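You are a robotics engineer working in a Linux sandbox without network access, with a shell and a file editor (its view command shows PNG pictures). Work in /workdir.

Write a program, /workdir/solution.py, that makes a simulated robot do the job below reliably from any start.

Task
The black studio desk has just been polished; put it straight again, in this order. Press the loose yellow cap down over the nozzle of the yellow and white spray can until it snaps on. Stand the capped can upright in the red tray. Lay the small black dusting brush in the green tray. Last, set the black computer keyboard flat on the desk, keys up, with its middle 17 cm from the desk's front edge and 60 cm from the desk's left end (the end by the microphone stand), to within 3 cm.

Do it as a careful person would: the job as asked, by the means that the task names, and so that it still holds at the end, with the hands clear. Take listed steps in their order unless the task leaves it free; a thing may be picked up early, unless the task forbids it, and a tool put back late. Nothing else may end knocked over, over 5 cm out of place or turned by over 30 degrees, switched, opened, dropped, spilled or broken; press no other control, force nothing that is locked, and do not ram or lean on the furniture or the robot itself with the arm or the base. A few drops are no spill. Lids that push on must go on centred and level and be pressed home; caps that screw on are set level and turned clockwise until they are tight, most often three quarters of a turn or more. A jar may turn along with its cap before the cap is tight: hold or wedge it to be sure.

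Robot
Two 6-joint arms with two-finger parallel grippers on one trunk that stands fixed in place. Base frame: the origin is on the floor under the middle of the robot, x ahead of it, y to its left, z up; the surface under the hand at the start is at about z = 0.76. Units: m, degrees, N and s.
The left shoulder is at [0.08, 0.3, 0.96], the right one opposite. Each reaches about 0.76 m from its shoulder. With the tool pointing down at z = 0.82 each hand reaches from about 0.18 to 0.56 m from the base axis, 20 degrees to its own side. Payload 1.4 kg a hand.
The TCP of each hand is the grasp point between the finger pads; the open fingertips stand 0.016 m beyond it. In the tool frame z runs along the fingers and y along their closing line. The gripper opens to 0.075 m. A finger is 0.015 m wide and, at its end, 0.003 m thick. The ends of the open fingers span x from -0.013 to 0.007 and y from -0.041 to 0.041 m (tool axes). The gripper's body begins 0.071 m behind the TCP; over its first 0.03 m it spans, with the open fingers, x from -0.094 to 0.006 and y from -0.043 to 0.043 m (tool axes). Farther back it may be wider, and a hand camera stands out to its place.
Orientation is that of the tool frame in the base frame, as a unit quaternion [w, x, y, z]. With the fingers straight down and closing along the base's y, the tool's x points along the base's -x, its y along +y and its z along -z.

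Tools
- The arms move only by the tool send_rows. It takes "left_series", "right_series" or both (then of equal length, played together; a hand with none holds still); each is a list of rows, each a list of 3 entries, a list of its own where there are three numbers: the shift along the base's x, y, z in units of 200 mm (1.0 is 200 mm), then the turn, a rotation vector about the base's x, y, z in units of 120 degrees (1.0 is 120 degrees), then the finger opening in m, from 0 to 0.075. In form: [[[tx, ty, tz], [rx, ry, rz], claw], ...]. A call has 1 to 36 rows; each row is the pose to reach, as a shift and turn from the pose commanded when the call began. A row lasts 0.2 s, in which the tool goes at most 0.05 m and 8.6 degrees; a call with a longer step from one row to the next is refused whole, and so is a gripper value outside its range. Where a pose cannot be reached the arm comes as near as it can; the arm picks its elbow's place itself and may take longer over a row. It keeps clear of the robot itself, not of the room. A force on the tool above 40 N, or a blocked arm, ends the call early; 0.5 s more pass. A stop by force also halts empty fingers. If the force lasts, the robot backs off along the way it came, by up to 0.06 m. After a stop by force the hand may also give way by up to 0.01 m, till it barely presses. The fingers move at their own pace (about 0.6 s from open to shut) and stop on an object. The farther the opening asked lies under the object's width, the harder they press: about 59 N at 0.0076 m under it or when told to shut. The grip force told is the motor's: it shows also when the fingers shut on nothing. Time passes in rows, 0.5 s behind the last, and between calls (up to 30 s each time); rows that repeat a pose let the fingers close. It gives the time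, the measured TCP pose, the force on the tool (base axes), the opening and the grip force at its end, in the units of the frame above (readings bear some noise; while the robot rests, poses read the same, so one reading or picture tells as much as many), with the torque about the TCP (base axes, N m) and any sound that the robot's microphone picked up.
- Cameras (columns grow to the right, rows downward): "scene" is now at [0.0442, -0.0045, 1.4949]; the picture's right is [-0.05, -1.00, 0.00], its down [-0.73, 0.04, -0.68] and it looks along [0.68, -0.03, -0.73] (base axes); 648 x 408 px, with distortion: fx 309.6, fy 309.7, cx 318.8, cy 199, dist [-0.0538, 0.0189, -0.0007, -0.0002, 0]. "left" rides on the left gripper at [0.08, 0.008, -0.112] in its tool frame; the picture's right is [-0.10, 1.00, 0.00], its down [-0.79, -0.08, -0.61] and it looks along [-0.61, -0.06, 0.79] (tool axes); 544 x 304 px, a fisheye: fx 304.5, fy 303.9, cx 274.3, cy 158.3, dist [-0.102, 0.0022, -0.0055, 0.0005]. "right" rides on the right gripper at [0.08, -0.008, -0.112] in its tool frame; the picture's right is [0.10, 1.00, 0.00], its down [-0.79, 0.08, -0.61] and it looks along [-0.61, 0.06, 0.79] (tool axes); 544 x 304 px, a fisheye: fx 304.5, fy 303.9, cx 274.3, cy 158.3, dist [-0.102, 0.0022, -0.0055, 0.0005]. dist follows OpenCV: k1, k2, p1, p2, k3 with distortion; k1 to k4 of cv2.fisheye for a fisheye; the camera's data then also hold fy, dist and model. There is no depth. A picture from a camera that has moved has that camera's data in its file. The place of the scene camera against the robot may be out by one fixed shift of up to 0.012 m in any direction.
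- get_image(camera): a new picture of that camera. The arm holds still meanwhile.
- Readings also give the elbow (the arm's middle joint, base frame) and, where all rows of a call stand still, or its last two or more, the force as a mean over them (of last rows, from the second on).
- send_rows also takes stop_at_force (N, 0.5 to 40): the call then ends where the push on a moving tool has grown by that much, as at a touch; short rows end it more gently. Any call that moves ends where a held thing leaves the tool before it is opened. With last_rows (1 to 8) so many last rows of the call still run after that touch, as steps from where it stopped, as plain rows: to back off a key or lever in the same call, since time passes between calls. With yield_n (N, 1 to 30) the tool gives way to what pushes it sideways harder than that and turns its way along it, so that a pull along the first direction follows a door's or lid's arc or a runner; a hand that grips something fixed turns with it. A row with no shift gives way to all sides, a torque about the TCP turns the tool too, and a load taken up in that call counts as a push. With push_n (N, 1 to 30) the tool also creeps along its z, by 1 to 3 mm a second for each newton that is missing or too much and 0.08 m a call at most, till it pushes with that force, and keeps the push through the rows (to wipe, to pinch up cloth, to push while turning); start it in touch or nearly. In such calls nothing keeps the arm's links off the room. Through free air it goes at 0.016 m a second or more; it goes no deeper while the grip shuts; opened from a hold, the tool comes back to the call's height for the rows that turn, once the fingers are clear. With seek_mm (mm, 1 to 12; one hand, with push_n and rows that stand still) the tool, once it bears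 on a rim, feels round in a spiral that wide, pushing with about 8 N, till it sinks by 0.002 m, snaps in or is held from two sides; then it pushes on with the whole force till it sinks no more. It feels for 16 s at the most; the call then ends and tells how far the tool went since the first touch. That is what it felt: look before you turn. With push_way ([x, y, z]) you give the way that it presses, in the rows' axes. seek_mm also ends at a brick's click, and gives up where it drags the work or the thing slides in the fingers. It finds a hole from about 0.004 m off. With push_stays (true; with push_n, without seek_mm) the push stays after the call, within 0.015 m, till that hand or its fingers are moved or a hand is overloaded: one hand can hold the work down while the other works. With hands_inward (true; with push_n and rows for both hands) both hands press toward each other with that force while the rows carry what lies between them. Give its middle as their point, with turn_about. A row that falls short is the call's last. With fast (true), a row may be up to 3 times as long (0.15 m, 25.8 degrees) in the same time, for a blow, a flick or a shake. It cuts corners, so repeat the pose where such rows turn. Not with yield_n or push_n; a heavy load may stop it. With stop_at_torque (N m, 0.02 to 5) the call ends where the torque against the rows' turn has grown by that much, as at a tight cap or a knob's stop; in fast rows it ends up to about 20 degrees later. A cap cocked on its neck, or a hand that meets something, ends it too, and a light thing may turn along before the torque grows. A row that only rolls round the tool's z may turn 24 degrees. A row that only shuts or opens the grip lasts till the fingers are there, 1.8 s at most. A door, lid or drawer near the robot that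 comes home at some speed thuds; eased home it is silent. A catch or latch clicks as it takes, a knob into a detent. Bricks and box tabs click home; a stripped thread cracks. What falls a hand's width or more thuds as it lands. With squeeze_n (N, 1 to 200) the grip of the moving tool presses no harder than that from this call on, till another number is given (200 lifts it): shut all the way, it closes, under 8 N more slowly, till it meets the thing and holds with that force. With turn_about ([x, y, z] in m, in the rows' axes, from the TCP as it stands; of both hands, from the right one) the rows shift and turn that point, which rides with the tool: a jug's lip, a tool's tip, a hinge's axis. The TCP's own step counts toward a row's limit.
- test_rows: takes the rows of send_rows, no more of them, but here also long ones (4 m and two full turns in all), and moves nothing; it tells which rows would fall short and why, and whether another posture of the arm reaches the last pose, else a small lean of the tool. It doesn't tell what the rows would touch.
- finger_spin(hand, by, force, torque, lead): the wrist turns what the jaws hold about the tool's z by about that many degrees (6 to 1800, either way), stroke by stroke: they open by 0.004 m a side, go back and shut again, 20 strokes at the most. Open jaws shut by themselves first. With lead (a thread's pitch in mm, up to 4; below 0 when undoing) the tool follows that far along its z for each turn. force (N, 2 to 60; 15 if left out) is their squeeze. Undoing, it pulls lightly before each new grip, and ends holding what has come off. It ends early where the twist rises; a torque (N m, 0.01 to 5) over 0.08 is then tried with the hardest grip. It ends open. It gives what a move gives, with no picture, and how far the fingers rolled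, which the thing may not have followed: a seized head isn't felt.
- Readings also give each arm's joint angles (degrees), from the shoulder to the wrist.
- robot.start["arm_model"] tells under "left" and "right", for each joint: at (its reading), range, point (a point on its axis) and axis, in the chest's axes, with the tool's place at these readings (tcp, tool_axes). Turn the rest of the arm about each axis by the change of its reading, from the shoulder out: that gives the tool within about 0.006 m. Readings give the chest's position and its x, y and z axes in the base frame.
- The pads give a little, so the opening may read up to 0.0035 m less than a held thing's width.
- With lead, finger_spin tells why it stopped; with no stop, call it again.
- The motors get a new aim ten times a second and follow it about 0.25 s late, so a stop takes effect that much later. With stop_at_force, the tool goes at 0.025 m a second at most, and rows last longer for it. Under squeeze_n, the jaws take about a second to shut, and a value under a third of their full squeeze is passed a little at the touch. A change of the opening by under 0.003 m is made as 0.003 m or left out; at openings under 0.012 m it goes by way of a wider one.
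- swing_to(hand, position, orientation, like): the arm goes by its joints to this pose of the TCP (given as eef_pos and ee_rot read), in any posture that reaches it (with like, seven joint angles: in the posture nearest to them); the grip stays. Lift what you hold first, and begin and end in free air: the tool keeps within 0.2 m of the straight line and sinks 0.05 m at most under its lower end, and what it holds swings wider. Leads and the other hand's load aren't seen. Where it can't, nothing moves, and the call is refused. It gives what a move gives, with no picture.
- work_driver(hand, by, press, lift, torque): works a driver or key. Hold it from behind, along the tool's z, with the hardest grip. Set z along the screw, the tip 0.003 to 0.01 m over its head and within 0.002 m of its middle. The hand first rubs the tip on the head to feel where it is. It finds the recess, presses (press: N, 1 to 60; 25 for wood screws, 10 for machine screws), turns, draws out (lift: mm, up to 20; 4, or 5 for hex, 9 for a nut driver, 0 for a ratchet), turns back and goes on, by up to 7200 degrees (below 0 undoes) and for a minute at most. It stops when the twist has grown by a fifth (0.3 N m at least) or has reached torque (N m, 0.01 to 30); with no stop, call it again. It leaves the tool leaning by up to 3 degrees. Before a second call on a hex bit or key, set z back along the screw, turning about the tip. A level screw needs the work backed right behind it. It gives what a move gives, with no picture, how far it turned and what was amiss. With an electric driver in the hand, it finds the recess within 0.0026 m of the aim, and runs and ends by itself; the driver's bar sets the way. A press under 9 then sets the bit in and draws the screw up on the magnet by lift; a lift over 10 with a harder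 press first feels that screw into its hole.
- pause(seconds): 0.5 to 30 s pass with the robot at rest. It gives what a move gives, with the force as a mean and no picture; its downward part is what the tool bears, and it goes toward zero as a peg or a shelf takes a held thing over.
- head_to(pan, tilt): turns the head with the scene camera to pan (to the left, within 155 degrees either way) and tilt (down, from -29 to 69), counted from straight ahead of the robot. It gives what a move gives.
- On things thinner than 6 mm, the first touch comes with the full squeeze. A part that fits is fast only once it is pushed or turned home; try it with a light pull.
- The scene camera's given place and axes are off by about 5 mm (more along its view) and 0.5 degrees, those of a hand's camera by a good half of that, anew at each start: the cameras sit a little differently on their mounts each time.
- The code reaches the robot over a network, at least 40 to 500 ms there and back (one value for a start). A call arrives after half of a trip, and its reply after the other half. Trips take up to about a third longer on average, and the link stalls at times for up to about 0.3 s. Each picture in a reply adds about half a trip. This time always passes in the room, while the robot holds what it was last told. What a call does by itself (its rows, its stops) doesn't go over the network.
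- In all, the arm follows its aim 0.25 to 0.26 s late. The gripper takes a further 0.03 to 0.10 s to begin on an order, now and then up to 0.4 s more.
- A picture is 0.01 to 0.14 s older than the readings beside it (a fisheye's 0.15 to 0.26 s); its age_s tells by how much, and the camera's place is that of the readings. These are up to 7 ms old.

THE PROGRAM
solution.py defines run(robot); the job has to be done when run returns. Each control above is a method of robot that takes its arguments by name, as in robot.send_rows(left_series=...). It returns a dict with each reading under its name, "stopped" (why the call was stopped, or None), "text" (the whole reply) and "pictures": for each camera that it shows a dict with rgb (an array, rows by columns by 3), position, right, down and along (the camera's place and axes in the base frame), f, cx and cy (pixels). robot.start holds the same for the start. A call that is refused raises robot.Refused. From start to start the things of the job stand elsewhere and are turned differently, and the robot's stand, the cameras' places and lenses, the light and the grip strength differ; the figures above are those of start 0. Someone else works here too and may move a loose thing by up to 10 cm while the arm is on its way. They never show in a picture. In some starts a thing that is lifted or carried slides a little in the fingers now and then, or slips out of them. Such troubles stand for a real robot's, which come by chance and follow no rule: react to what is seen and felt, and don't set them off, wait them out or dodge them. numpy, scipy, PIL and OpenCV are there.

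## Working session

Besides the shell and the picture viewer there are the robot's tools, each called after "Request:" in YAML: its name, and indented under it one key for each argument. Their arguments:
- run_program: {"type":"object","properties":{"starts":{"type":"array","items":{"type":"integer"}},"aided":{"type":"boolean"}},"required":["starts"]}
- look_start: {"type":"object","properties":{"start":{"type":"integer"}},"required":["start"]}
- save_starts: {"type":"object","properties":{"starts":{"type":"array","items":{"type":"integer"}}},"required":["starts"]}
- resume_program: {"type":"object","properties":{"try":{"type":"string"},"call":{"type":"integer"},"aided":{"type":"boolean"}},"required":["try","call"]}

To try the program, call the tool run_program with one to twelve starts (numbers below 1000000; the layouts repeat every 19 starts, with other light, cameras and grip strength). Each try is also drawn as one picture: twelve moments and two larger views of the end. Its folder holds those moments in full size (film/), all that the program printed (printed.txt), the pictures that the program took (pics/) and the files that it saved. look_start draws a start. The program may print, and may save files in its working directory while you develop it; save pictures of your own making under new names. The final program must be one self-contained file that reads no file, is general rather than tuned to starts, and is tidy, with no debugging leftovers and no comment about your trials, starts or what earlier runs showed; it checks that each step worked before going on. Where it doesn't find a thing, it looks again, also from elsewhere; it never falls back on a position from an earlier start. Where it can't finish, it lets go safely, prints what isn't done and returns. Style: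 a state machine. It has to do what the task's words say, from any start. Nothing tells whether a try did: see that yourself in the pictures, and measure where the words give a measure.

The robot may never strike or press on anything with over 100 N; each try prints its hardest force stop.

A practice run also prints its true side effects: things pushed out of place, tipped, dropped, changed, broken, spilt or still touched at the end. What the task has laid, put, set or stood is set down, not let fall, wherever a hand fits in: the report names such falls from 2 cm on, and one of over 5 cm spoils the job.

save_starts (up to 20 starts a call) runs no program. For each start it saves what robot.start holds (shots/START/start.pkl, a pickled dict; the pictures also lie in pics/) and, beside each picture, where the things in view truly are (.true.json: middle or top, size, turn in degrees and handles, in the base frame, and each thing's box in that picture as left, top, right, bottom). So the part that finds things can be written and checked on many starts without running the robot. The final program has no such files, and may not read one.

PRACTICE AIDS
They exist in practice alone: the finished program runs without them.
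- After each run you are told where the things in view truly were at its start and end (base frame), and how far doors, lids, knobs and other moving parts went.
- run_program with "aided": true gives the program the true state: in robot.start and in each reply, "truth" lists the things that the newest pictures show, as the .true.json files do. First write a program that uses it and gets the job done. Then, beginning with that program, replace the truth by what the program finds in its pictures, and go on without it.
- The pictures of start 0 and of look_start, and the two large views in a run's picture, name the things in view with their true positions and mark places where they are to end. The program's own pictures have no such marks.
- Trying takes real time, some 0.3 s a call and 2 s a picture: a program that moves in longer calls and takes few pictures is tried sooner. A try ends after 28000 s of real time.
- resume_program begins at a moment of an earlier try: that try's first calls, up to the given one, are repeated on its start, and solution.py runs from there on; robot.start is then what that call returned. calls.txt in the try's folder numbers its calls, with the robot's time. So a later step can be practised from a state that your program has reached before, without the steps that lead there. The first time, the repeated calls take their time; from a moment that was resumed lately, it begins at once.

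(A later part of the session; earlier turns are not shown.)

```bash
cd /workdir/dev; ls; wc -l p*.py; cat build.sh; ls /workdir/runs | tail -20
```

```text
base.py
build.sh
e1.py
e2.py
e3.py
e4.py
e5.py
e6.py
e7.py
ed.py
lib.py
mont.py
mv.py
old_p8.py
old_p8b.py
p1_geom.py
p2_vision.py
p3_shapes.py
p4_find.py
p5_body.py
p6_room.py
p7_arm.py
p8_job.py
rp.py
show.sh
sm.sh
t1.py
t10.py
t11.py
t12.py
t13.py
t14.py
t15.py
t16.py
t17.py
t18.py
t19.py
t2.py
t20.py
t21.py
t22.py
t23.py
t24.py
t3.py
t30.py
t31.py
t32.py
t33.py
t34.py
t35.py
t36.py
t37.py
t4.py
t40.py
t41.py
t42.py
t43.py
t44.py
t45.py
t46.py
t47.py
t48.py
t49.py
t5.py
t50.py
t51.py
t52.py
t53.py
t6.py
t7.py
t8.py
t9.py
x_arm.py
x_dbg.py
x_log.py
x_tmp.py
  166 p1_geom.py
  307 p2_vision.py
  218 p3_shapes.py
   60 p4_find.py
   35 p5_body.py
   82 p6_room.py
  243 p7_arm.py
  681 p8_job.py
 1792 total
#!/bin/bash
cd /workdir/dev; cat p1_geom.py p2_vision.py p3_shapes.py p4_find.py p5_body.py p6_room.py p7_arm.py "$@" > ../solution.py; python -m py_compile ../solution.py
018_start6
019_start5
020_start0
020_start3
020_start5
021_start10
021_start12
021_start14
021_start18
021_start6
021_start9
022_start0
023_start21
023_start25
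023_start26
023_start29
023_start31
023_start32
023_start35
023_start37
```

```bash
cd /workdir/dev; cat p8_job.py
```

```text
# ---------------------------------------------------------------- the job

KEYBOARD_GOAL = np.array([0.17, -0.60, 0.0])  # in the desk's frame
KEYBOARD_WITHIN = (0.018, 0.025)  # at first, and when more pushes do not better it
TOWARD_TRAYS, TOWARD_CORNER = (-10, 55), (38, 52)  # the head's pan and tilt
SQUEEZE, PRESSING_SQUEEZE = 25, 45  # N
MOST_PRESS, MOST_PUSH = 38, 20  # N
PRESS_RADIUS = 0.45  # farther from its base than this, the arm gives way before it presses hard enough
BRUSH_OPENING = 0.048
TIP_HEIGHT = 0.004  # of the fingertips above the desk when they push
CAN_WEIGHT = 2.0  # N, roughly
SHAPES = {"can": Can(), "capped can": CappedCan(), "cap": Cap(), "brush": Brush(), "keyboard": Keyboard(),
          "red tray": Tray(0.092, 0.072, "red"), "green tray": Tray(0.112, 0.072, "green"), "desk": Desk()}

Stroke = collections.namedtuple("Stroke", "start way length slope")


class Hold:
    """What the right hand holds: its pose in the tool's frame, its width, and where it stood before."""

    def __init__(self, name, pose, width, taken_from):
        self.name, self.pose, self.width, self.taken_from = name, pose, width, taken_from
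        self.setbacks = 0


class Job:
    """A state machine: each state is a method that does one step, checks it and names the next.
    A step that fails leads by way of `back_off` to `survey`, which sees what is left to do."""

    def __init__(self, robot):
        self.link = Link(robot)
        self.right, self.left = Arm(self.link, "right"), Arm(self.link, "left")
        self.left.error = Pose([0, 0, 0.003])  # errs on the high side till the desk has been felt
        self.head = Head(self.link, (self.right, self.left))
        self.room = Room()
        self.hold = None
        self.chosen, self.failed = [], []
        self.press_radius, self.desk_felt = PRESS_RADIUS, False
        self.visits = collections.Counter()
        self.undone = ["cap not pressed on", "can not in the red tray", "brush not in the green tray",
                       "keyboard not in its place"]

    def run(self):
        state = "clear_view"
        while state != "end":
            self.visits[state] += 1
            if self.visits[state] > {"survey": 40, "back_off": 20, "shift_keyboard": 12}.get(state, 8):
                state = "give_up"
            self.chosen = []
            try:
                state = getattr(self, state)()
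            except Trouble as trouble:
                print(f"{state}: {trouble}")
                self.failed += self.chosen
                state = "end" if state == "give_up" else "back_off"
        print("Not done: " + "; ".join(self.undone) if self.undone else "The desk is put straight.")

    # ------------------------------------------------------------ looking

    @property
    def held(self):
        return self.hold.name if self.hold else None

    def look(self):
        """Updates the room, the right hand's error and the pose of what it holds from new pictures."""
        arm, room = self.right, self.room
        scene, hand = views = self.head.view(TOWARD_TRAYS), arm.view()
        if self.held == "cap":
            room["cap"].shape = Cap(arm.width - 0.0003)
        if self.hold:
            room[self.held].pose = hand.pose @ self.hold.pose
        if not arm.usual_error:
            room.line_up(hand)
        room.refine(views, room.small, self.held, loose=0.0015 if arm.usual_error else 0.02)
        if arm.usual_error or sum(room[name].in_sight(hand) * room[name].support(hand) for name in room.small) > 0.4:
            arm.learn(hand)
            self.head.learn(scene)
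        if self.hold and room.shows(self.held, views):
            self.hold.pose = hand.pose.inv() @ room[self.held].pose
        return views

    def see(self, *names):
        """Makes sure that these things, and what is held, are in place, and that no other has gone."""
        if self.hold and not self.holds():
            raise Trouble(f"the {self.held} has slipped out")
        views = self.look()
        if self.hold and self.room[self.held].shape.is_round:
            names += (self.held,)
        for name in self.room.small:
            if self.room.lacks(name, views) or (name in names and not self.room.shows(name, views)):
                raise Trouble(f"the {name} is not where it should be")

    def find_desk(self):
        """Finds the desk's corner and the keyboard, and measures them in one picture."""
        room = self.room
        for direction in (TOWARD_CORNER, (48, 48), (28, 55)):
            view = self.head.view(direction)
            if not room.find("desk", SHAPES["desk"], [view], on_desk(0.32, 0.85), (0.17, 0.22), 4.0):
                continue
            middle = room["desk"].pose @ Pose([0.17, -0.55, 0])
            found = room.find("keyboard", SHAPES["keyboard"], [view], middle, (0.18, 0.3), 50.0)
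            room.refine([view], ["desk", "keyboard"][:1 + found], loose=0.02)
            if found:
                return

    def tie_corner_view(self):
        """Fits the view of the desk's corner to the small things, whose places the hand has seen."""
        view = self.head.view(TOWARD_CORNER)
        self.room.line_up(view)
        self.room.refine([view], self.room.small, loose=0.0005)
        self.head.learn(view)

    def find_things(self, views):
        """Searches for the small things that are not yet known; returns whether all are."""
        room = self.room
        area = room["desk"].pose @ Pose([0.18, -1.03, 0]), (0.165, 0.32)
        if "can" not in room:
            room.find("can", SHAPES["capped can"], views, *area)
            if "can" not in room or self.cap_likeness(views) < 0.8:
                room.find("can", SHAPES["can"], views, *area)
        wanted = ["cap", "red tray", "green tray", "brush"][self.cap_is_on():]
        for name in wanted:
            if name == "brush" and name not in room and "green tray" in room:
                room.find(name, SHAPES[name], views, room["green tray"].pose.shifted(Tray.floor * UP), 0.024, 32.0)
            if name not in room:
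                room.find(name, SHAPES[name], views, *area)
        if self.held != "can" and self.spare_in("red tray", "can") > -0.008:
            room["can"].pose.p[2] = DESK_Z + Tray.floor
        return all(name in room for name in ["can"] + wanted)

    def cap_likeness(self, views):
        top = self.room["can"].pose.p + Can.seat * UP
        return max(search(view, SHAPES["cap"], view.free, top, 0.009, []).merit for view in views)

    def cap_is_on(self):
        return "can" in self.room and isinstance(self.room["can"].shape, CappedCan)

    def spare_in(self, tray, name):
        """How far a thing keeps inside a tray's walls; negative if it is not inside."""
        if tray not in self.room or name not in self.room:
            return -1.0
        tray, thing = self.room[tray], self.room[name]
        solid = thing.shape.solid
        return tray.shape.spare(tray.pose.local(thing.pose.apply(solid[solid[:, 2] < 0.01])))

    def keyboard_off(self):
        """The way from the keyboard's middle to its place."""
        return (self.room["desk"].pose.apply(KEYBOARD_GOAL) - self.room["keyboard"].pose.p) * [1, 1, 0]

    # ------------------------------------------------------------ planning and moving

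    def clearance(self, arm, pose, ignore=(), opening=None, over_desk=True):
        """How far the hand, and what it holds, keep from other things at this pose."""
        points = hand_skin(max(arm.claw, round(arm.width, 2)) if opening is None else opening)
        if self.hold and arm is self.right:
            points, ignore = np.vstack([points, self.hold.pose.apply(self.room[self.held].shape.skin)]), (self.held, *ignore)
        points = pose.apply(points)
        return min(self.room.clearance(points, ignore), points[:, 2].min() - DESK_Z + 0.01 if over_desk else 1.0)

    def route(self, arm, goal, high=False, margin=0.02):
        """A way from the hand's aim to the goal that keeps clear of everything, or None."""
        start, level_only = arm.aim, self.held and arm is self.right
        ends = [(pose.p, self.clearance(arm, pose)) for pose in (start, goal)]
        higher = max(start.p[2], goal.p[2])
        ways = [] if high else [(0, 0)] + [(higher + rise, drawn_in) for rise in (0, 0.03, 0.07) for drawn_in in (0, 0.09)]
        for z, drawn_in in ways + [(1.01, 0), (1.03, 0.1), (1.05, 0.3)]:
            a, b = (arm.raised(pose, z, drawn_in) if z else pose for pose in (start, goal))
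            across = line(a, b, 0.03) if level_only else arm.sweep(a, b)
            if across is None:
                continue
            path = [pose for leg, far in ((line(start, a, 0.03), a is not start), (across, True), (line(b, goal, 0.03), b is not goal))
                    if far for pose in leg]
            if all(self.clearance(arm, pose) > min(margin, *(c + 0.2 * np.linalg.norm(pose.p - p) for p, c in ends)) - 0.002
                   and arm.slack(pose) > 0 for pose in path):
                return path
        return None

    def go_to_best(self, arm, options, what, high=False):
        """Options are (cost, poses). Travels to the first pose of the cheapest one that can be
        reached and followed, and returns that option. What has gone wrong before comes last."""
        def rank(option):
            return sum(np.linalg.norm(option[1][0].minus(pose) * [1, 1, 1, 0.1, 0.1, 0.1]) < 0.015
                       for pose in self.failed), option[0]

        for option in sorted(options, key=rank)[:20]:
            path = self.route(arm, option[1][0], high)
            if path and arm.can_follow(path + option[1][1:]):
                self.chosen = [option[1][0]]
                arm.follow(path)
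                return option
        raise Trouble(f"no clear way to {what}")

    def step_clear(self, arm):
        """A short step to where the hand has most room."""
        steps = [0.04 * unit(level(way) + rise * UP) for way in range(0, 360, 45) for rise in (0.2, 1.0)]
        steps = [step for step in steps if arm.slack(arm.aim.shifted(step)) > 0]
        if steps:
            arm.move(arm.aim.shifted(max(steps, key=lambda step: sum(
                self.clearance(arm, arm.aim.shifted(share * step)) / share for share in (0.25, 0.5, 1.0)))), 0.012)

    def park(self, arm):
        """Takes a hand over everything to its own side, out of the scene camera's way."""
        if arm is self.left:
            goals = [arm.polar(90, 0.26, 1.0)]
        elif self.hold:
            z = DESK_Z + 0.27 - self.room[self.held].shape.height
            goals = [self.carrying(arm.polar(bearing, radius, z).p, bearing)
                     for radius in (0.3, 0.36, 0.42) for bearing in (-30, -45, -60)]
        else:
            goals = [arm.polar(-30, 0.3, 1.0)]
        for _ in range(4):
            if min(np.linalg.norm(goal.p - arm.pose.p) for goal in goals) < 0.03:
                return
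            try:
                self.go_to_best(arm, [(0, [goal]) for goal in goals if arm.slack(goal) > 2], "the side", high=True)
            except Trouble:
                self.step_clear(arm)
        raise Trouble("no clear way to the side")

    def carrying(self, p, yaw):
        """The tool's pose that puts the held thing, level, at this place."""
        return Pose(p, about_z(yaw)) @ self.hold.pose.inv()

    def close_on(self, name, width):
        """Shuts the right hand on a thing, which then lies midway between the fingers."""
        arm = self.right
        arm.grip(0.0, 7, squeeze_n=SQUEEZE)
        if abs(arm.width - width) > 0.007:
            raise Trouble(f"the fingers did not shut on the {name}")
        thing, tool = self.room[name], arm.pose
        place = Pose(thing.pose.p, about_z(heading(np.cross(tool.R[:, 1], UP))))
        self.hold = Hold(name, tool.inv() @ place, arm.width, place)
        self.hold.pose.p[1] -= self.hold.pose.apply((thing.shape.height - 0.015) * UP)[1]

    def holds(self):
        return self.hold is not None and abs(self.right.width - self.hold.width) < 0.008

    def set_down(self, place):
        """Lowers the held thing till the place bears it; returns how far above the place it stays."""
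        arm, goal = self.right, self.carrying(place.p, place.yaw)
        arm.move(goal.shifted(0.002 * UP), 0.006, free=False)
        arm.move(goal.shifted(-0.002 * UP), 0.004, force=-3 * UP, free=False)
        return arm.pose.p[2] - goal.p[2]

    def release(self, opening=OPEN):
        """Opens the right hand and draws it off along its fingers."""
        arm = self.right
        if self.hold:
            rest = arm.pose @ self.hold.pose
            self.room[self.held].pose, self.hold = Pose(rest.p, about_z(rest.yaw)), None
        arm.move(arm.pose, force=(0, 0, 0), free=False)
        arm.grip(opening, 4)
        away = arm.aim @ Pose([0, 0, -0.06])
        arm.move(away if arm.slack(away) > 0 else arm.raised(arm.aim, arm.aim.p[2] + 0.05), 0.015)

    # ------------------------------------------------------------ states

    def clear_view(self):
        for arm in (self.right, self.left):
            arm.move(arm.polar(0, 0.3, 0.96))
        return "survey"

    def survey(self):
        """With the arms aside, finds everything afresh and picks the first step that is left."""
        room, arm = self.room, self.right
        self.park(self.right)
        self.park(self.left)
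        room.things = {self.held: Thing(room[self.held].shape, arm.pose @ self.hold.pose)} if self.hold else {}
        self.find_desk()
        view = self.head.view(TOWARD_TRAYS)
        complete = self.find_things([view])
        room.refine([view], [name for name in room.small if name != self.held], loose=0.02)
        if self.hold:
            return {"cap": "bring_cap", "can": "stand_can" if self.cap_is_on() else "put_down", "brush": "lay_brush"}[self.held]
        if arm.usual_error and TOWARD_CORNER not in self.head.errors:
            self.tie_corner_view()
            self.find_desk()
        for bearing in (28, 5, 48):
            if complete and arm.usual_error:
                break
            arm.grip(OPEN, 1)
            self.go_to_best(arm, [(0, [arm.polar(bearing, 0.28, 1.02, 12)])], "a look at the desk")
            complete = self.find_things(self.look())
        self.link.heard_snap = self.link.heard_snap and (self.cap_is_on() or "can" not in room)
        within = KEYBOARD_WITHIN[self.visits["shift_keyboard"] > 4]
        steps = [("take_cap", "cap not pressed on", self.link.heard_snap),
                 ("take_can", "can not in the red tray", self.spare_in("red tray", "can") > -0.008),
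                 ("take_brush", "brush not in the green tray", self.spare_in("green tray", "brush") > -0.004),
                 ("shift_keyboard", "keyboard not in its place",
                  "keyboard" in room and np.linalg.norm(self.keyboard_off()) < within)]
        self.undone = [text for _, text, done in steps if not done]
        return next((state for state, _, done in steps if not done), "finish")
< truncated lines 295-404 >
...rd_snap or (np.hypot(*miss[:2]) < 0.003 and miss[2] < 0.005 and room["cap"].pose.tilt < 4):
                return "press_cap"
            if np.hypot(*miss[:2]) > 0.012:
                raise Trouble("the can is not under the cap")
            if miss[2] < 0.01:
                arm.move(arm.pose.shifted(0.012 * UP), 0.006, force=(0, 0, 0))
                self.see("can")
            arm.settle(self.over_can(Can.seat + 0.01, yaw), 0.0012)
            arm.move(self.over_can(Can.seat, yaw), 0.005, force=-2 * UP, free=False)
        raise Trouble("the cap does not sit squarely on the can")

    def press_cap(self):
        """Presses straight down, harder step by step, till the cap is heard to snap."""
        arm, room = self.right, self.room
        arm.grip(0.0, 3, squeeze_n=PRESSING_SQUEEZE)
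        rest, drift = Pose(arm.pose.p, arm.aim.R), arm.drift
        with contextlib.suppress(Trouble):
            for force in range(4, MOST_PRESS + 1, 2):
                arm.move(rest, force=-force * UP, free=False)
                if self.link.heard_snap or np.hypot(*arm.missed[:2]) > 0.009 or arm.missed[2] > 0.014:
                    break
                arm.bear_on(-UP)
            pressed, leaning = arm.force, arm.drift - drift
            for share in (0.6, 0.3, 0.0):
                arm.drift = drift + share * leaning
                arm.move(rest.shifted(-0.002 * UP), force=share * pressed, free=False)
        arm.drift = drift
        if not self.link.heard_snap:
            self.press_radius = max(self.press_radius - 0.04, 0.37)
            arm.grip(0.0, 3, squeeze_n=SQUEEZE)
            arm.move(arm.pose.shifted(0.02 * UP), 0.006)
            self.see("can")
            arm.move(self.over_can(Can.height + 0.014, (arm.pose @ self.hold.pose).yaw), 0.01)
            return "bring_cap"
        self.see("can")
        place = Pose(room["can"].pose.p, about_z(room.things.pop("cap").pose.yaw))
        room.things["can"] = Thing(SHAPES["capped can"], place)
        self.hold = Hold("can", arm.pose.inv() @ place, arm.width, place)
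        return "lift_can"

    def take_can(self):
        return "lift_can" if self.take("can", self.grasps_by_cap("can"), OPEN, 2 * Cap.radius) else "survey"

    def lift_can(self):
        """Lifts the can by its cap, which proves the cap fast."""
        arm, place = self.right, self.hold.taken_from
        arm.settle(self.carrying(place.p + 0.014 * UP, place.yaw), 0.004, 0.004, force=CAN_WEIGHT * UP)
        self.see()
        if self.room["can"].pose.p[2] < DESK_Z + 0.005:
            self.link.heard_snap = False
            self.set_down(place.shifted(self.room["can"].pose.p - place.p))
            self.release()
            return "survey"
        arm.move(self.carrying(place.p + 0.045 * UP, place.yaw), 0.012)
        return "stand_can"

    def stand_can(self):
        bearing = self.right.bearing(self.room["red tray"].pose.p)
        return self.put_in("red tray", [bearing + off for off in (15, 25, 5, 35, -5, -15)], OPEN)

    def put_in(self, tray, yaws, opening):
        """Carries the held thing over a tray, centres it there by sight, and sets it down."""
        arm, room, name = self.right, self.room, self.held
        planned, options = room[tray].pose, []
        for cost, yaw in enumerate(yaws):
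            poses = [self.carrying(planned.p + height * UP, yaw) for height in (0.045, Tray.floor)]
            if min(arm.slack(pose) for pose in poses) > 0 and min(self.clearance(arm, pose, (tray,)) for pose in poses) > 0.004:
                options.append((cost, poses, yaw - planned.yaw))
        *_, turned = self.go_to_best(arm, options, f"the {tray}")

        def place(height, along):
            yaw = planned.yaw + wrap(room[tray].pose.yaw - planned.yaw, 180) + turned
            return Pose(room[tray].pose.p + height * UP + along * level(yaw), about_z(yaw))

        for along in (0.0, -0.005, 0.005):
            for _ in range(4):
                self.see(tray)
                goal = place(Tray.height + 0.007, along)
                if np.linalg.norm((room[name].pose.p - goal.p) * [1, 1, 0.3]) < 0.0025 and room[name].pose.tilt < 3:
                    break
                arm.settle(self.carrying(goal.p, goal.yaw), 0.002)
            goal = place(0.018, along)
            arm.settle(self.carrying(goal.p, goal.yaw), 0.002, 0.006)
            if self.set_down(place(Tray.floor, along)) < 0.005:
                self.release(opening)
                return "survey"
            arm.move(arm.pose.shifted(0.022 * UP), 0.008, force=(0, 0, 0))
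        raise Trouble(f"the {name} does not go down into the {tray}")

    def brush_grasps(self):
        arm, brush, tray = self.right, self.room["brush"].pose, self.room["green tray"].pose
        options = []
        for pitch in (0, 10, 20, 30, 40):
            if arm.slack(Pose(tray.p + 0.08 * UP, tool_axes(wrap(tray.yaw, 180), pitch))) < 3:
                continue
            for yaw, roll, along in itertools.product((brush.yaw, brush.yaw + 180), (0, -12, 12), (0, -0.015)):
                grasp = Pose(brush.p + (Brush.height - 0.007) * UP + along * level(yaw),
                             turn(np.radians(roll) * level(yaw)) @ tool_axes(yaw, pitch))
                poses = [grasp @ Pose(back) for back in ([0.025, 0, -0.055], [0, 0, -0.03], [0, 0, 0])] + [grasp.shifted(0.05 * UP)]
                room = min(self.clearance(arm, pose, ("brush",), BRUSH_OPENING) for pose in poses)
                if room > 0.004 and min(arm.slack(pose) for pose in poses[::2]) > 4:
                    options.append((0.4 * abs(pitch - 28) + abs(roll) - 400 * along + 1500 * max(0.022 - room, 0)
                                    + 0.05 * abs(wrap(yaw - arm.bearing(brush.p))), poses))
        return options

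    def take_brush(self):
        if not self.take("brush", self.brush_grasps(), BRUSH_OPENING, Brush.width):
            return "survey"
        self.lift(0.045)
        return "lay_brush"

    def lay_brush(self):
        return self.put_in("green tray", [wrap(self.room["green tray"].pose.yaw, 180)], BRUSH_OPENING)

    def strokes(self, side, length):
        """Ways for the shut left fingertips to push the keyboard along `side` of its own frame."""
        arm, keyboard = self.left, self.room["keyboard"]
        way, across = keyboard.pose.R @ side, keyboard.pose.R @ np.cross(UP, side)
        half, breadth = abs(keyboard.shape.high @ side), abs(keyboard.shape.high @ np.cross(UP, side))
        askew = np.radians(wrap(keyboard.pose.yaw - self.room["desk"].pose.yaw, 180))
        points, options, aims = hand_skin(0.0), [], []
        for facing, back, lean in itertools.product(range(0, 360, 30), (25, 15, 6, -4, -14), range(-40, 41, 10)):
            axes = turn(np.radians(lean) * way) @ turn(-np.radians(back) * across) @ tool_axes(heading(way) + facing)
            ahead, height = points @ axes.T @ way, points @ axes[2]
            tip = height.min()
            height = height - tip
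            front = ahead[height < 0.004].max()
            overhang = np.degrees(np.arctan2(ahead - front, height)[(height > 0.004) & (height < 0.04)].max())
            if overhang < 22 and (points @ axes[2])[points[:, 2] < -0.06].min() - tip > 0.035:
                aims.append((max(overhang + 5, 0) + 0.1 * abs(lean) + 0.1 * abs(back), axes, front, tip, overhang))
        for offset in np.array([0, -0.15, 0.15, -0.35, 0.35, -0.65, 0.65]) * breadth:
            rate = -offset / (0.04 + half ** 2 + offset ** 2)
            run = length if abs(askew + rate * length) < 0.2 or not offset else max(np.sign(rate) * 0.2 - askew, 0, key=abs) / rate
            for cost, axes, front, tip, overhang in sorted(aims, key=lambda aim: aim[0]) if run > 0.3 * length else ():
                start = Pose(keyboard.pose.p - (half + front + 0.022) * way + offset * across + (TIP_HEIGHT - tip) * UP, axes)
                poses = [start.shifted(0.06 * UP), start, start.shifted((run + 0.045) * way)]
                if all(arm.slack(pose) > 4 for pose in poses) and min(self.clearance(arm, p, ("keyboard",), 0.0) for p in poses) > 0.008:
                    options.append((cost + 2 * abs(np.degrees(askew + rate * run)) + 20 * (1 - run / length), poses,
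                                    Stroke(start, way, run, 0.25 if overhang > 3 else 0.08)))
                    if sum(abs((option[2].start.p - start.p) @ across) < 0.004 for option in options) >= 3:
                        break
        return options

    def next_strokes(self):
        """Strokes along the keyboard's length while that is needed and possible, else across it."""
        off = self.keyboard_off() @ self.room["keyboard"].pose.R
        for axis in (1, 0):
            options = self.strokes(np.sign(off[axis]) * np.eye(3)[axis], abs(off[axis])) if abs(off[axis]) > 0.011 else []
            if options:
                return options
        return []

    def reach_keyboard(self):
        """Brings the left fingertips over the start of a stroke; returns the stroke, or None if
        the keyboard is no longer where it was."""
        arm, room = self.left, self.room
        planned = room["keyboard"].pose
        *_, stroke = self.go_to_best(arm, self.next_strokes(), "the keyboard")
        arm.settle(stroke.start.shifted(0.045 * UP), 0.004)
        view = self.head.view(TOWARD_CORNER)
        room.find("keyboard", SHAPES["keyboard"], [view], planned, 0.12, 40.0)
        room.refine([view], ["keyboard"], loose=0.02)
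        touch = planned.local(stroke.start.p)
        if np.linalg.norm(room["keyboard"].pose.apply(touch) - stroke.start.p) > 0.01:
            return None
        over_desk = room["desk"].pose.local(stroke.start.p)[0] > 0.02
        if not self.desk_felt and over_desk and np.hypot(*(stroke.start.p - arm.base)[:2]) > 0.3:
            self.feel_desk(stroke.start.shifted(-TIP_HEIGHT * UP))
        return stroke

    def feel_desk(self, touching):
        """Lowers the left fingertips lightly onto the desk, which they should meet at this pose,
        and corrects the hand's height by what is found."""
        arm = self.left
        arm.settle(touching.shifted(0.012 * UP), 0.003, 0.012)
        arm.move(touching.shifted(-0.009 * UP), 0.004, force=-3 * UP, free=False)
        above = arm.pose.p[2] - touching.p[2]
        if abs(above + 0.002) < 0.01:
            arm.error, self.desk_felt = arm.reading.inv() @ arm.pose.shifted(-above * UP), True
        arm.aim = arm.pose
        arm.move(touching.shifted(0.012 * UP), force=(0, 0, 0))

    def shift_keyboard(self):
        """One straight push, along the keyboard's length or across it."""
        arm = self.left
        arm.grip(0.0, 3, squeeze_n=20)
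        stroke = self.reach_keyboard()
        if stroke is None:
            return "survey"
        arm.settle(stroke.start, 0.0015, 0.012)
        self.push(stroke)
        return "survey"

    def push(self, stroke):
        arm, (start, way, length, slope) = self.left, stroke
        pushing, drift = unit(way - slope * UP), arm.drift
        force, touched, gone, gained = 0.0, None, 0.0, 0.0
        try:
            for _ in range(60):
                left = 1.0 if touched is None else length - (gone - touched)
                if left < 0.005:
                    return
                if force > MOST_PUSH or arm.missed[2] < -0.007 or (touched is None and gone > 0.045):
                    raise Trouble("the fingertips do not push the keyboard as they should")
                sliding = touched is not None and gained > 0.004
                ahead = min(0.012 if sliding else 0.007, 0.003 + 0.6 * left)
                arm.move(start.shifted((gone + ahead) * way), 0.007, force=force * pushing, free=False)
                gained = (arm.pose.p - start.p) @ way - gone
                gone += gained
                force = max(force + 0.7 * arm.bear_on(pushing), force + 1.0 if gained < 0.001 else 0.0)
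                if touched is None and force > 2.2:
                    touched = min(gone, 0.027)
        finally:
            arm.drift, arm.force, arm.aim = drift, np.zeros(3), start.shifted(gone * way)
            back = arm.aim.shifted(-0.018 * way + 0.004 * UP)
            arm.follow(line(arm.aim, back, 0.012) + line(back, back.shifted(0.05 * UP)))

    def back_off(self):
        """Brings the right hand clear of what it was at, with what it still holds."""
        arm = self.right
        if self.held == "cap" and self.link.heard_snap:
            self.release()
        if self.holds():
            self.hold.setbacks += 1
            arm.move(arm.raised(arm.pose, min(arm.pose.p[2] + 0.04, 1.02)), 0.012, force=np.maximum(arm.force, 0))
            return "survey" if self.hold.setbacks < 3 else "put_down" if self.hold.setbacks < 6 else "give_up"
        if self.hold or arm.claw < 0.04:
            self.room.things.pop(self.held, None)
            self.hold = None
            self.release()
        return "survey"

    def free_spots(self):
        """Places on the desk for the held thing, as options. A bare can goes where it is best capped."""
        arm, room, options = self.right, self.room, []
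        here = (arm.pose @ self.hold.pose).p
        for spot in room["desk"].pose.apply(lattice(np.arange(0.06, 0.25, 0.02), np.arange(-1.16, -0.8, 0.02), 0)):
            poses = [self.carrying(spot + height * UP, arm.bearing(spot)) for height in (0.025, 0.0)]
            clear = self.clearance(arm, poses[1], opening=OPEN, over_desk=False)
            if clear > 0.012:
                cost = np.hypot(*(spot - here)[:2]) + 5 * max(0.035 - clear, 0)
                if self.held == "can" and "cap" in room:
                    cost += 10 * self.hindrance(spot, 0.03) + 1.5 * max(0.34 - np.hypot(*(spot - arm.base)[:2]), 0)
                options.append((cost, poses, Pose(spot, about_z(arm.bearing(spot)))))
        return options

    def put_down(self):
        """Sets the held thing down on a free spot of the desk."""
        arm = self.right
        *_, place = self.go_to_best(arm, self.free_spots(), "a free spot")
        if self.hold.setbacks < 3:
            self.see()
        arm.settle(self.carrying(place.p + 0.014 * UP, place.yaw), 0.004, 0.008)
        if self.set_down(place) > 0.008:
            raise Trouble(f"the {self.held} does not come down on the desk")
        self.release()
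        return "survey"

    def finish(self):
        self.park(self.right)
        return "end"

    def give_up(self):
        """Lets go of what is held, on a free spot or else right below, and clears the hands away."""
        if self.holds():
            with contextlib.suppress(Trouble):
                self.put_down()
        if self.holds():
            below = self.right.pose @ self.hold.pose
            self.set_down(on_desk(*below.p[:2], below.yaw))
            self.release()
        self.park(self.right)
        self.park(self.left)
        return "end"


def run(robot):
    Job(robot).run()
```

```bash
cd /workdir/dev; sed -n 292,408p p8_job.py
```

```text
                  "keyboard" in room and np.linalg.norm(self.keyboard_off()) < within)]
        self.undone = [text for _, text, done in steps if not done]
        return next((state for state, _, done in steps if not done), "finish")

    def round_grasps(self, name, height, pitches, later=()):
        """Ways to take a round thing at this height, at pitches that also reach the later places."""
        arm, point, options = self.right, self.room[name].pose.p + height * UP, []
        for pitch in pitches:
            slack = min([arm.slack(Pose(p, tool_axes(arm.bearing(p), pitch))) for p in later], default=20)
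            for off in range(-70, 71, 10) if slack > 4 else ():
                grasp = Pose(point, tool_axes(arm.bearing(point) + off, pitch))
                poses = [grasp @ Pose([0, 0, -back]) for back in (0.065, 0.03, 0.0)] + [grasp.shifted(0.045 * UP)]
                room = min(self.clearance(arm, pose, (name,), OPEN) for pose in poses)
                if room > 0.004 and min(arm.slack(pose) for pose in poses[::2]) > 4:
                    options.append((pitch + 0.15 * abs(off) + 2 * max(8 - slack, 0) + 1500 * max(0.025 - room, 0), poses))
        return options

    def grasps_by_cap(self, name):
        later = [self.room["red tray"].pose.p + 0.245 * UP, self.room["can"].pose.p + 0.245 * UP]
        return self.round_grasps(name, self.room[name].shape.height - 0.022, range(20, 51, 5), later)

    def approach(self, name, poses):
        """From the first of the poses, brings the open hand to the third, following the thing as
        the hand's camera shows it. Returns False if it is not about where it was planned for."""
        arm, planned = self.right, self.room[name].pose
        for pose in poses[1:3]:
            self.see(name)
            now = self.room[name].pose
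            turned = 0.0 if self.room[name].shape.is_round else wrap(now.yaw - planned.yaw, 180)
            if np.linalg.norm(now.p - planned.p) > 0.015 or abs(turned) > 10:
                return False
            goal = Pose(now.p, about_z(turned)) @ pose.shifted(-planned.p)
            aside = goal @ Pose([0, 0, goal.local(arm.aim.p)[2]])
            if np.linalg.norm(aside.p - arm.pose.p) > 0.004:
                arm.move(aside)
            arm.settle(goal, 0.0025, 0.012)
        self.see(name)
        return np.linalg.norm(self.room[name].pose.p - now.p) < 0.006

    def take(self, name, grasps, opening, width):
        """Grips a thing by the best of the grasps. Returns False if it has been moved meanwhile."""
        arm = self.right
        arm.grip(opening, 2)
        _, poses = self.go_to_best(arm, grasps, f"the {name}")
        if not self.approach(name, poses):
            arm.move(poses[0])
            return False
        self.close_on(name, width)
        return True

    def lift(self, height):
        self.right.move(self.right.aim.shifted(height * UP), 0.012)
        self.see()

    def hindrance(self, spot, margin=0.0):
        """By how far a can on this spot is too far out for pressing, or in the way to the cap."""
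        arm, cap = self.right, self.room["cap"].pose.p
        toward = level(arm.bearing(cap))
        aside = np.linalg.norm(spot - cap - np.clip((spot - cap) @ toward, -0.2, 0) * toward)
        radius = np.hypot(*(spot - arm.base)[:2])
        return max(radius + margin - self.press_radius, 0) + max(0.11 + margin / 2 - aside, 0)

    def fetch_can(self):
        """Takes the bare can by its body, to stand it where the cap can be pressed on."""
        if not self.take("can", self.round_grasps("can", 0.142, (40, 45, 50, 55, 60)), OPEN, 2 * Can.radius):
            return "survey"
        self.lift(0.025)
        return "put_down"

    def take_cap(self):
        room, on_can = self.room, self.cap_is_on()
        if on_can:
            place = room["can"].pose
            room.things.update(can=Thing(SHAPES["can"], place), cap=Thing(SHAPES["cap"], place.shifted(Can.seat * UP)))
        elif self.hindrance(room["can"].pose.p) > 0 and self.visits["fetch_can"] < 4:
            return "fetch_can"
        if not self.take("cap", self.grasps_by_cap("cap"), OPEN, 2 * Cap.radius):
            return "survey"
        if on_can:
            return "seat_cap"
        self.lift(0.04)
        return "bring_cap"

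    def over_can(self, height, yaw):
        return self.carrying(self.room["can"].pose.p + height * UP, yaw)

    def bring_cap(self):
        """Brings the cap over the can and down over its nozzle."""
        arm, room, hover = self.right, self.room, Can.height + 0.014
        planned, options = room["can"].pose.p, []
        if np.hypot(*(planned - arm.base)[:2]) > self.press_radius + 0.03 and self.visits["fetch_can"] < 4:
            return "put_down"
        for off in range(-30, 31, 10):
            yaw = arm.bearing(planned) + off
            poses = [self.over_can(height, yaw) for height in (hover, Can.seat)]
            poses.insert(0, poses[0].shifted(-0.06 * level(yaw)))
            if min(arm.slack(pose) for pose in poses) > 0 and min(self.clearance(arm, pose, ("can",)) for pose in poses) > 0.008:
                options.append((abs(off), poses, yaw))
        *_, yaw = self.go_to_best(arm, options, "the can")
        self.see("can")
        arm.settle(self.over_can(hover, yaw), 0.003)
        self.see("can")
        arm.settle(self.over_can(Can.seat + 0.016, yaw), 0.002, 0.008)
        return "seat_cap"

    def seat_cap(self):
        """Sets the cap, centred and level, on the can's shoulder."""
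        arm, room = self.right, self.room
        yaw = (arm.pose @ self.hold.pose).yaw
        for _ in range(4):
            self.see("can")
            miss = room["cap"].pose.p - room["can"].pose.p - Can.seat * UP
            if self.link.heard_snap or (np.hypot(*miss[:2]) < 0.003 and miss[2] < 0.005 and room["cap"].pose.tilt < 4):
                return "press_cap"
            if np.hypot(*miss[:2]) > 0.012:
                raise Trouble("the can is not under the cap")
            if miss[2] < 0.01:
```

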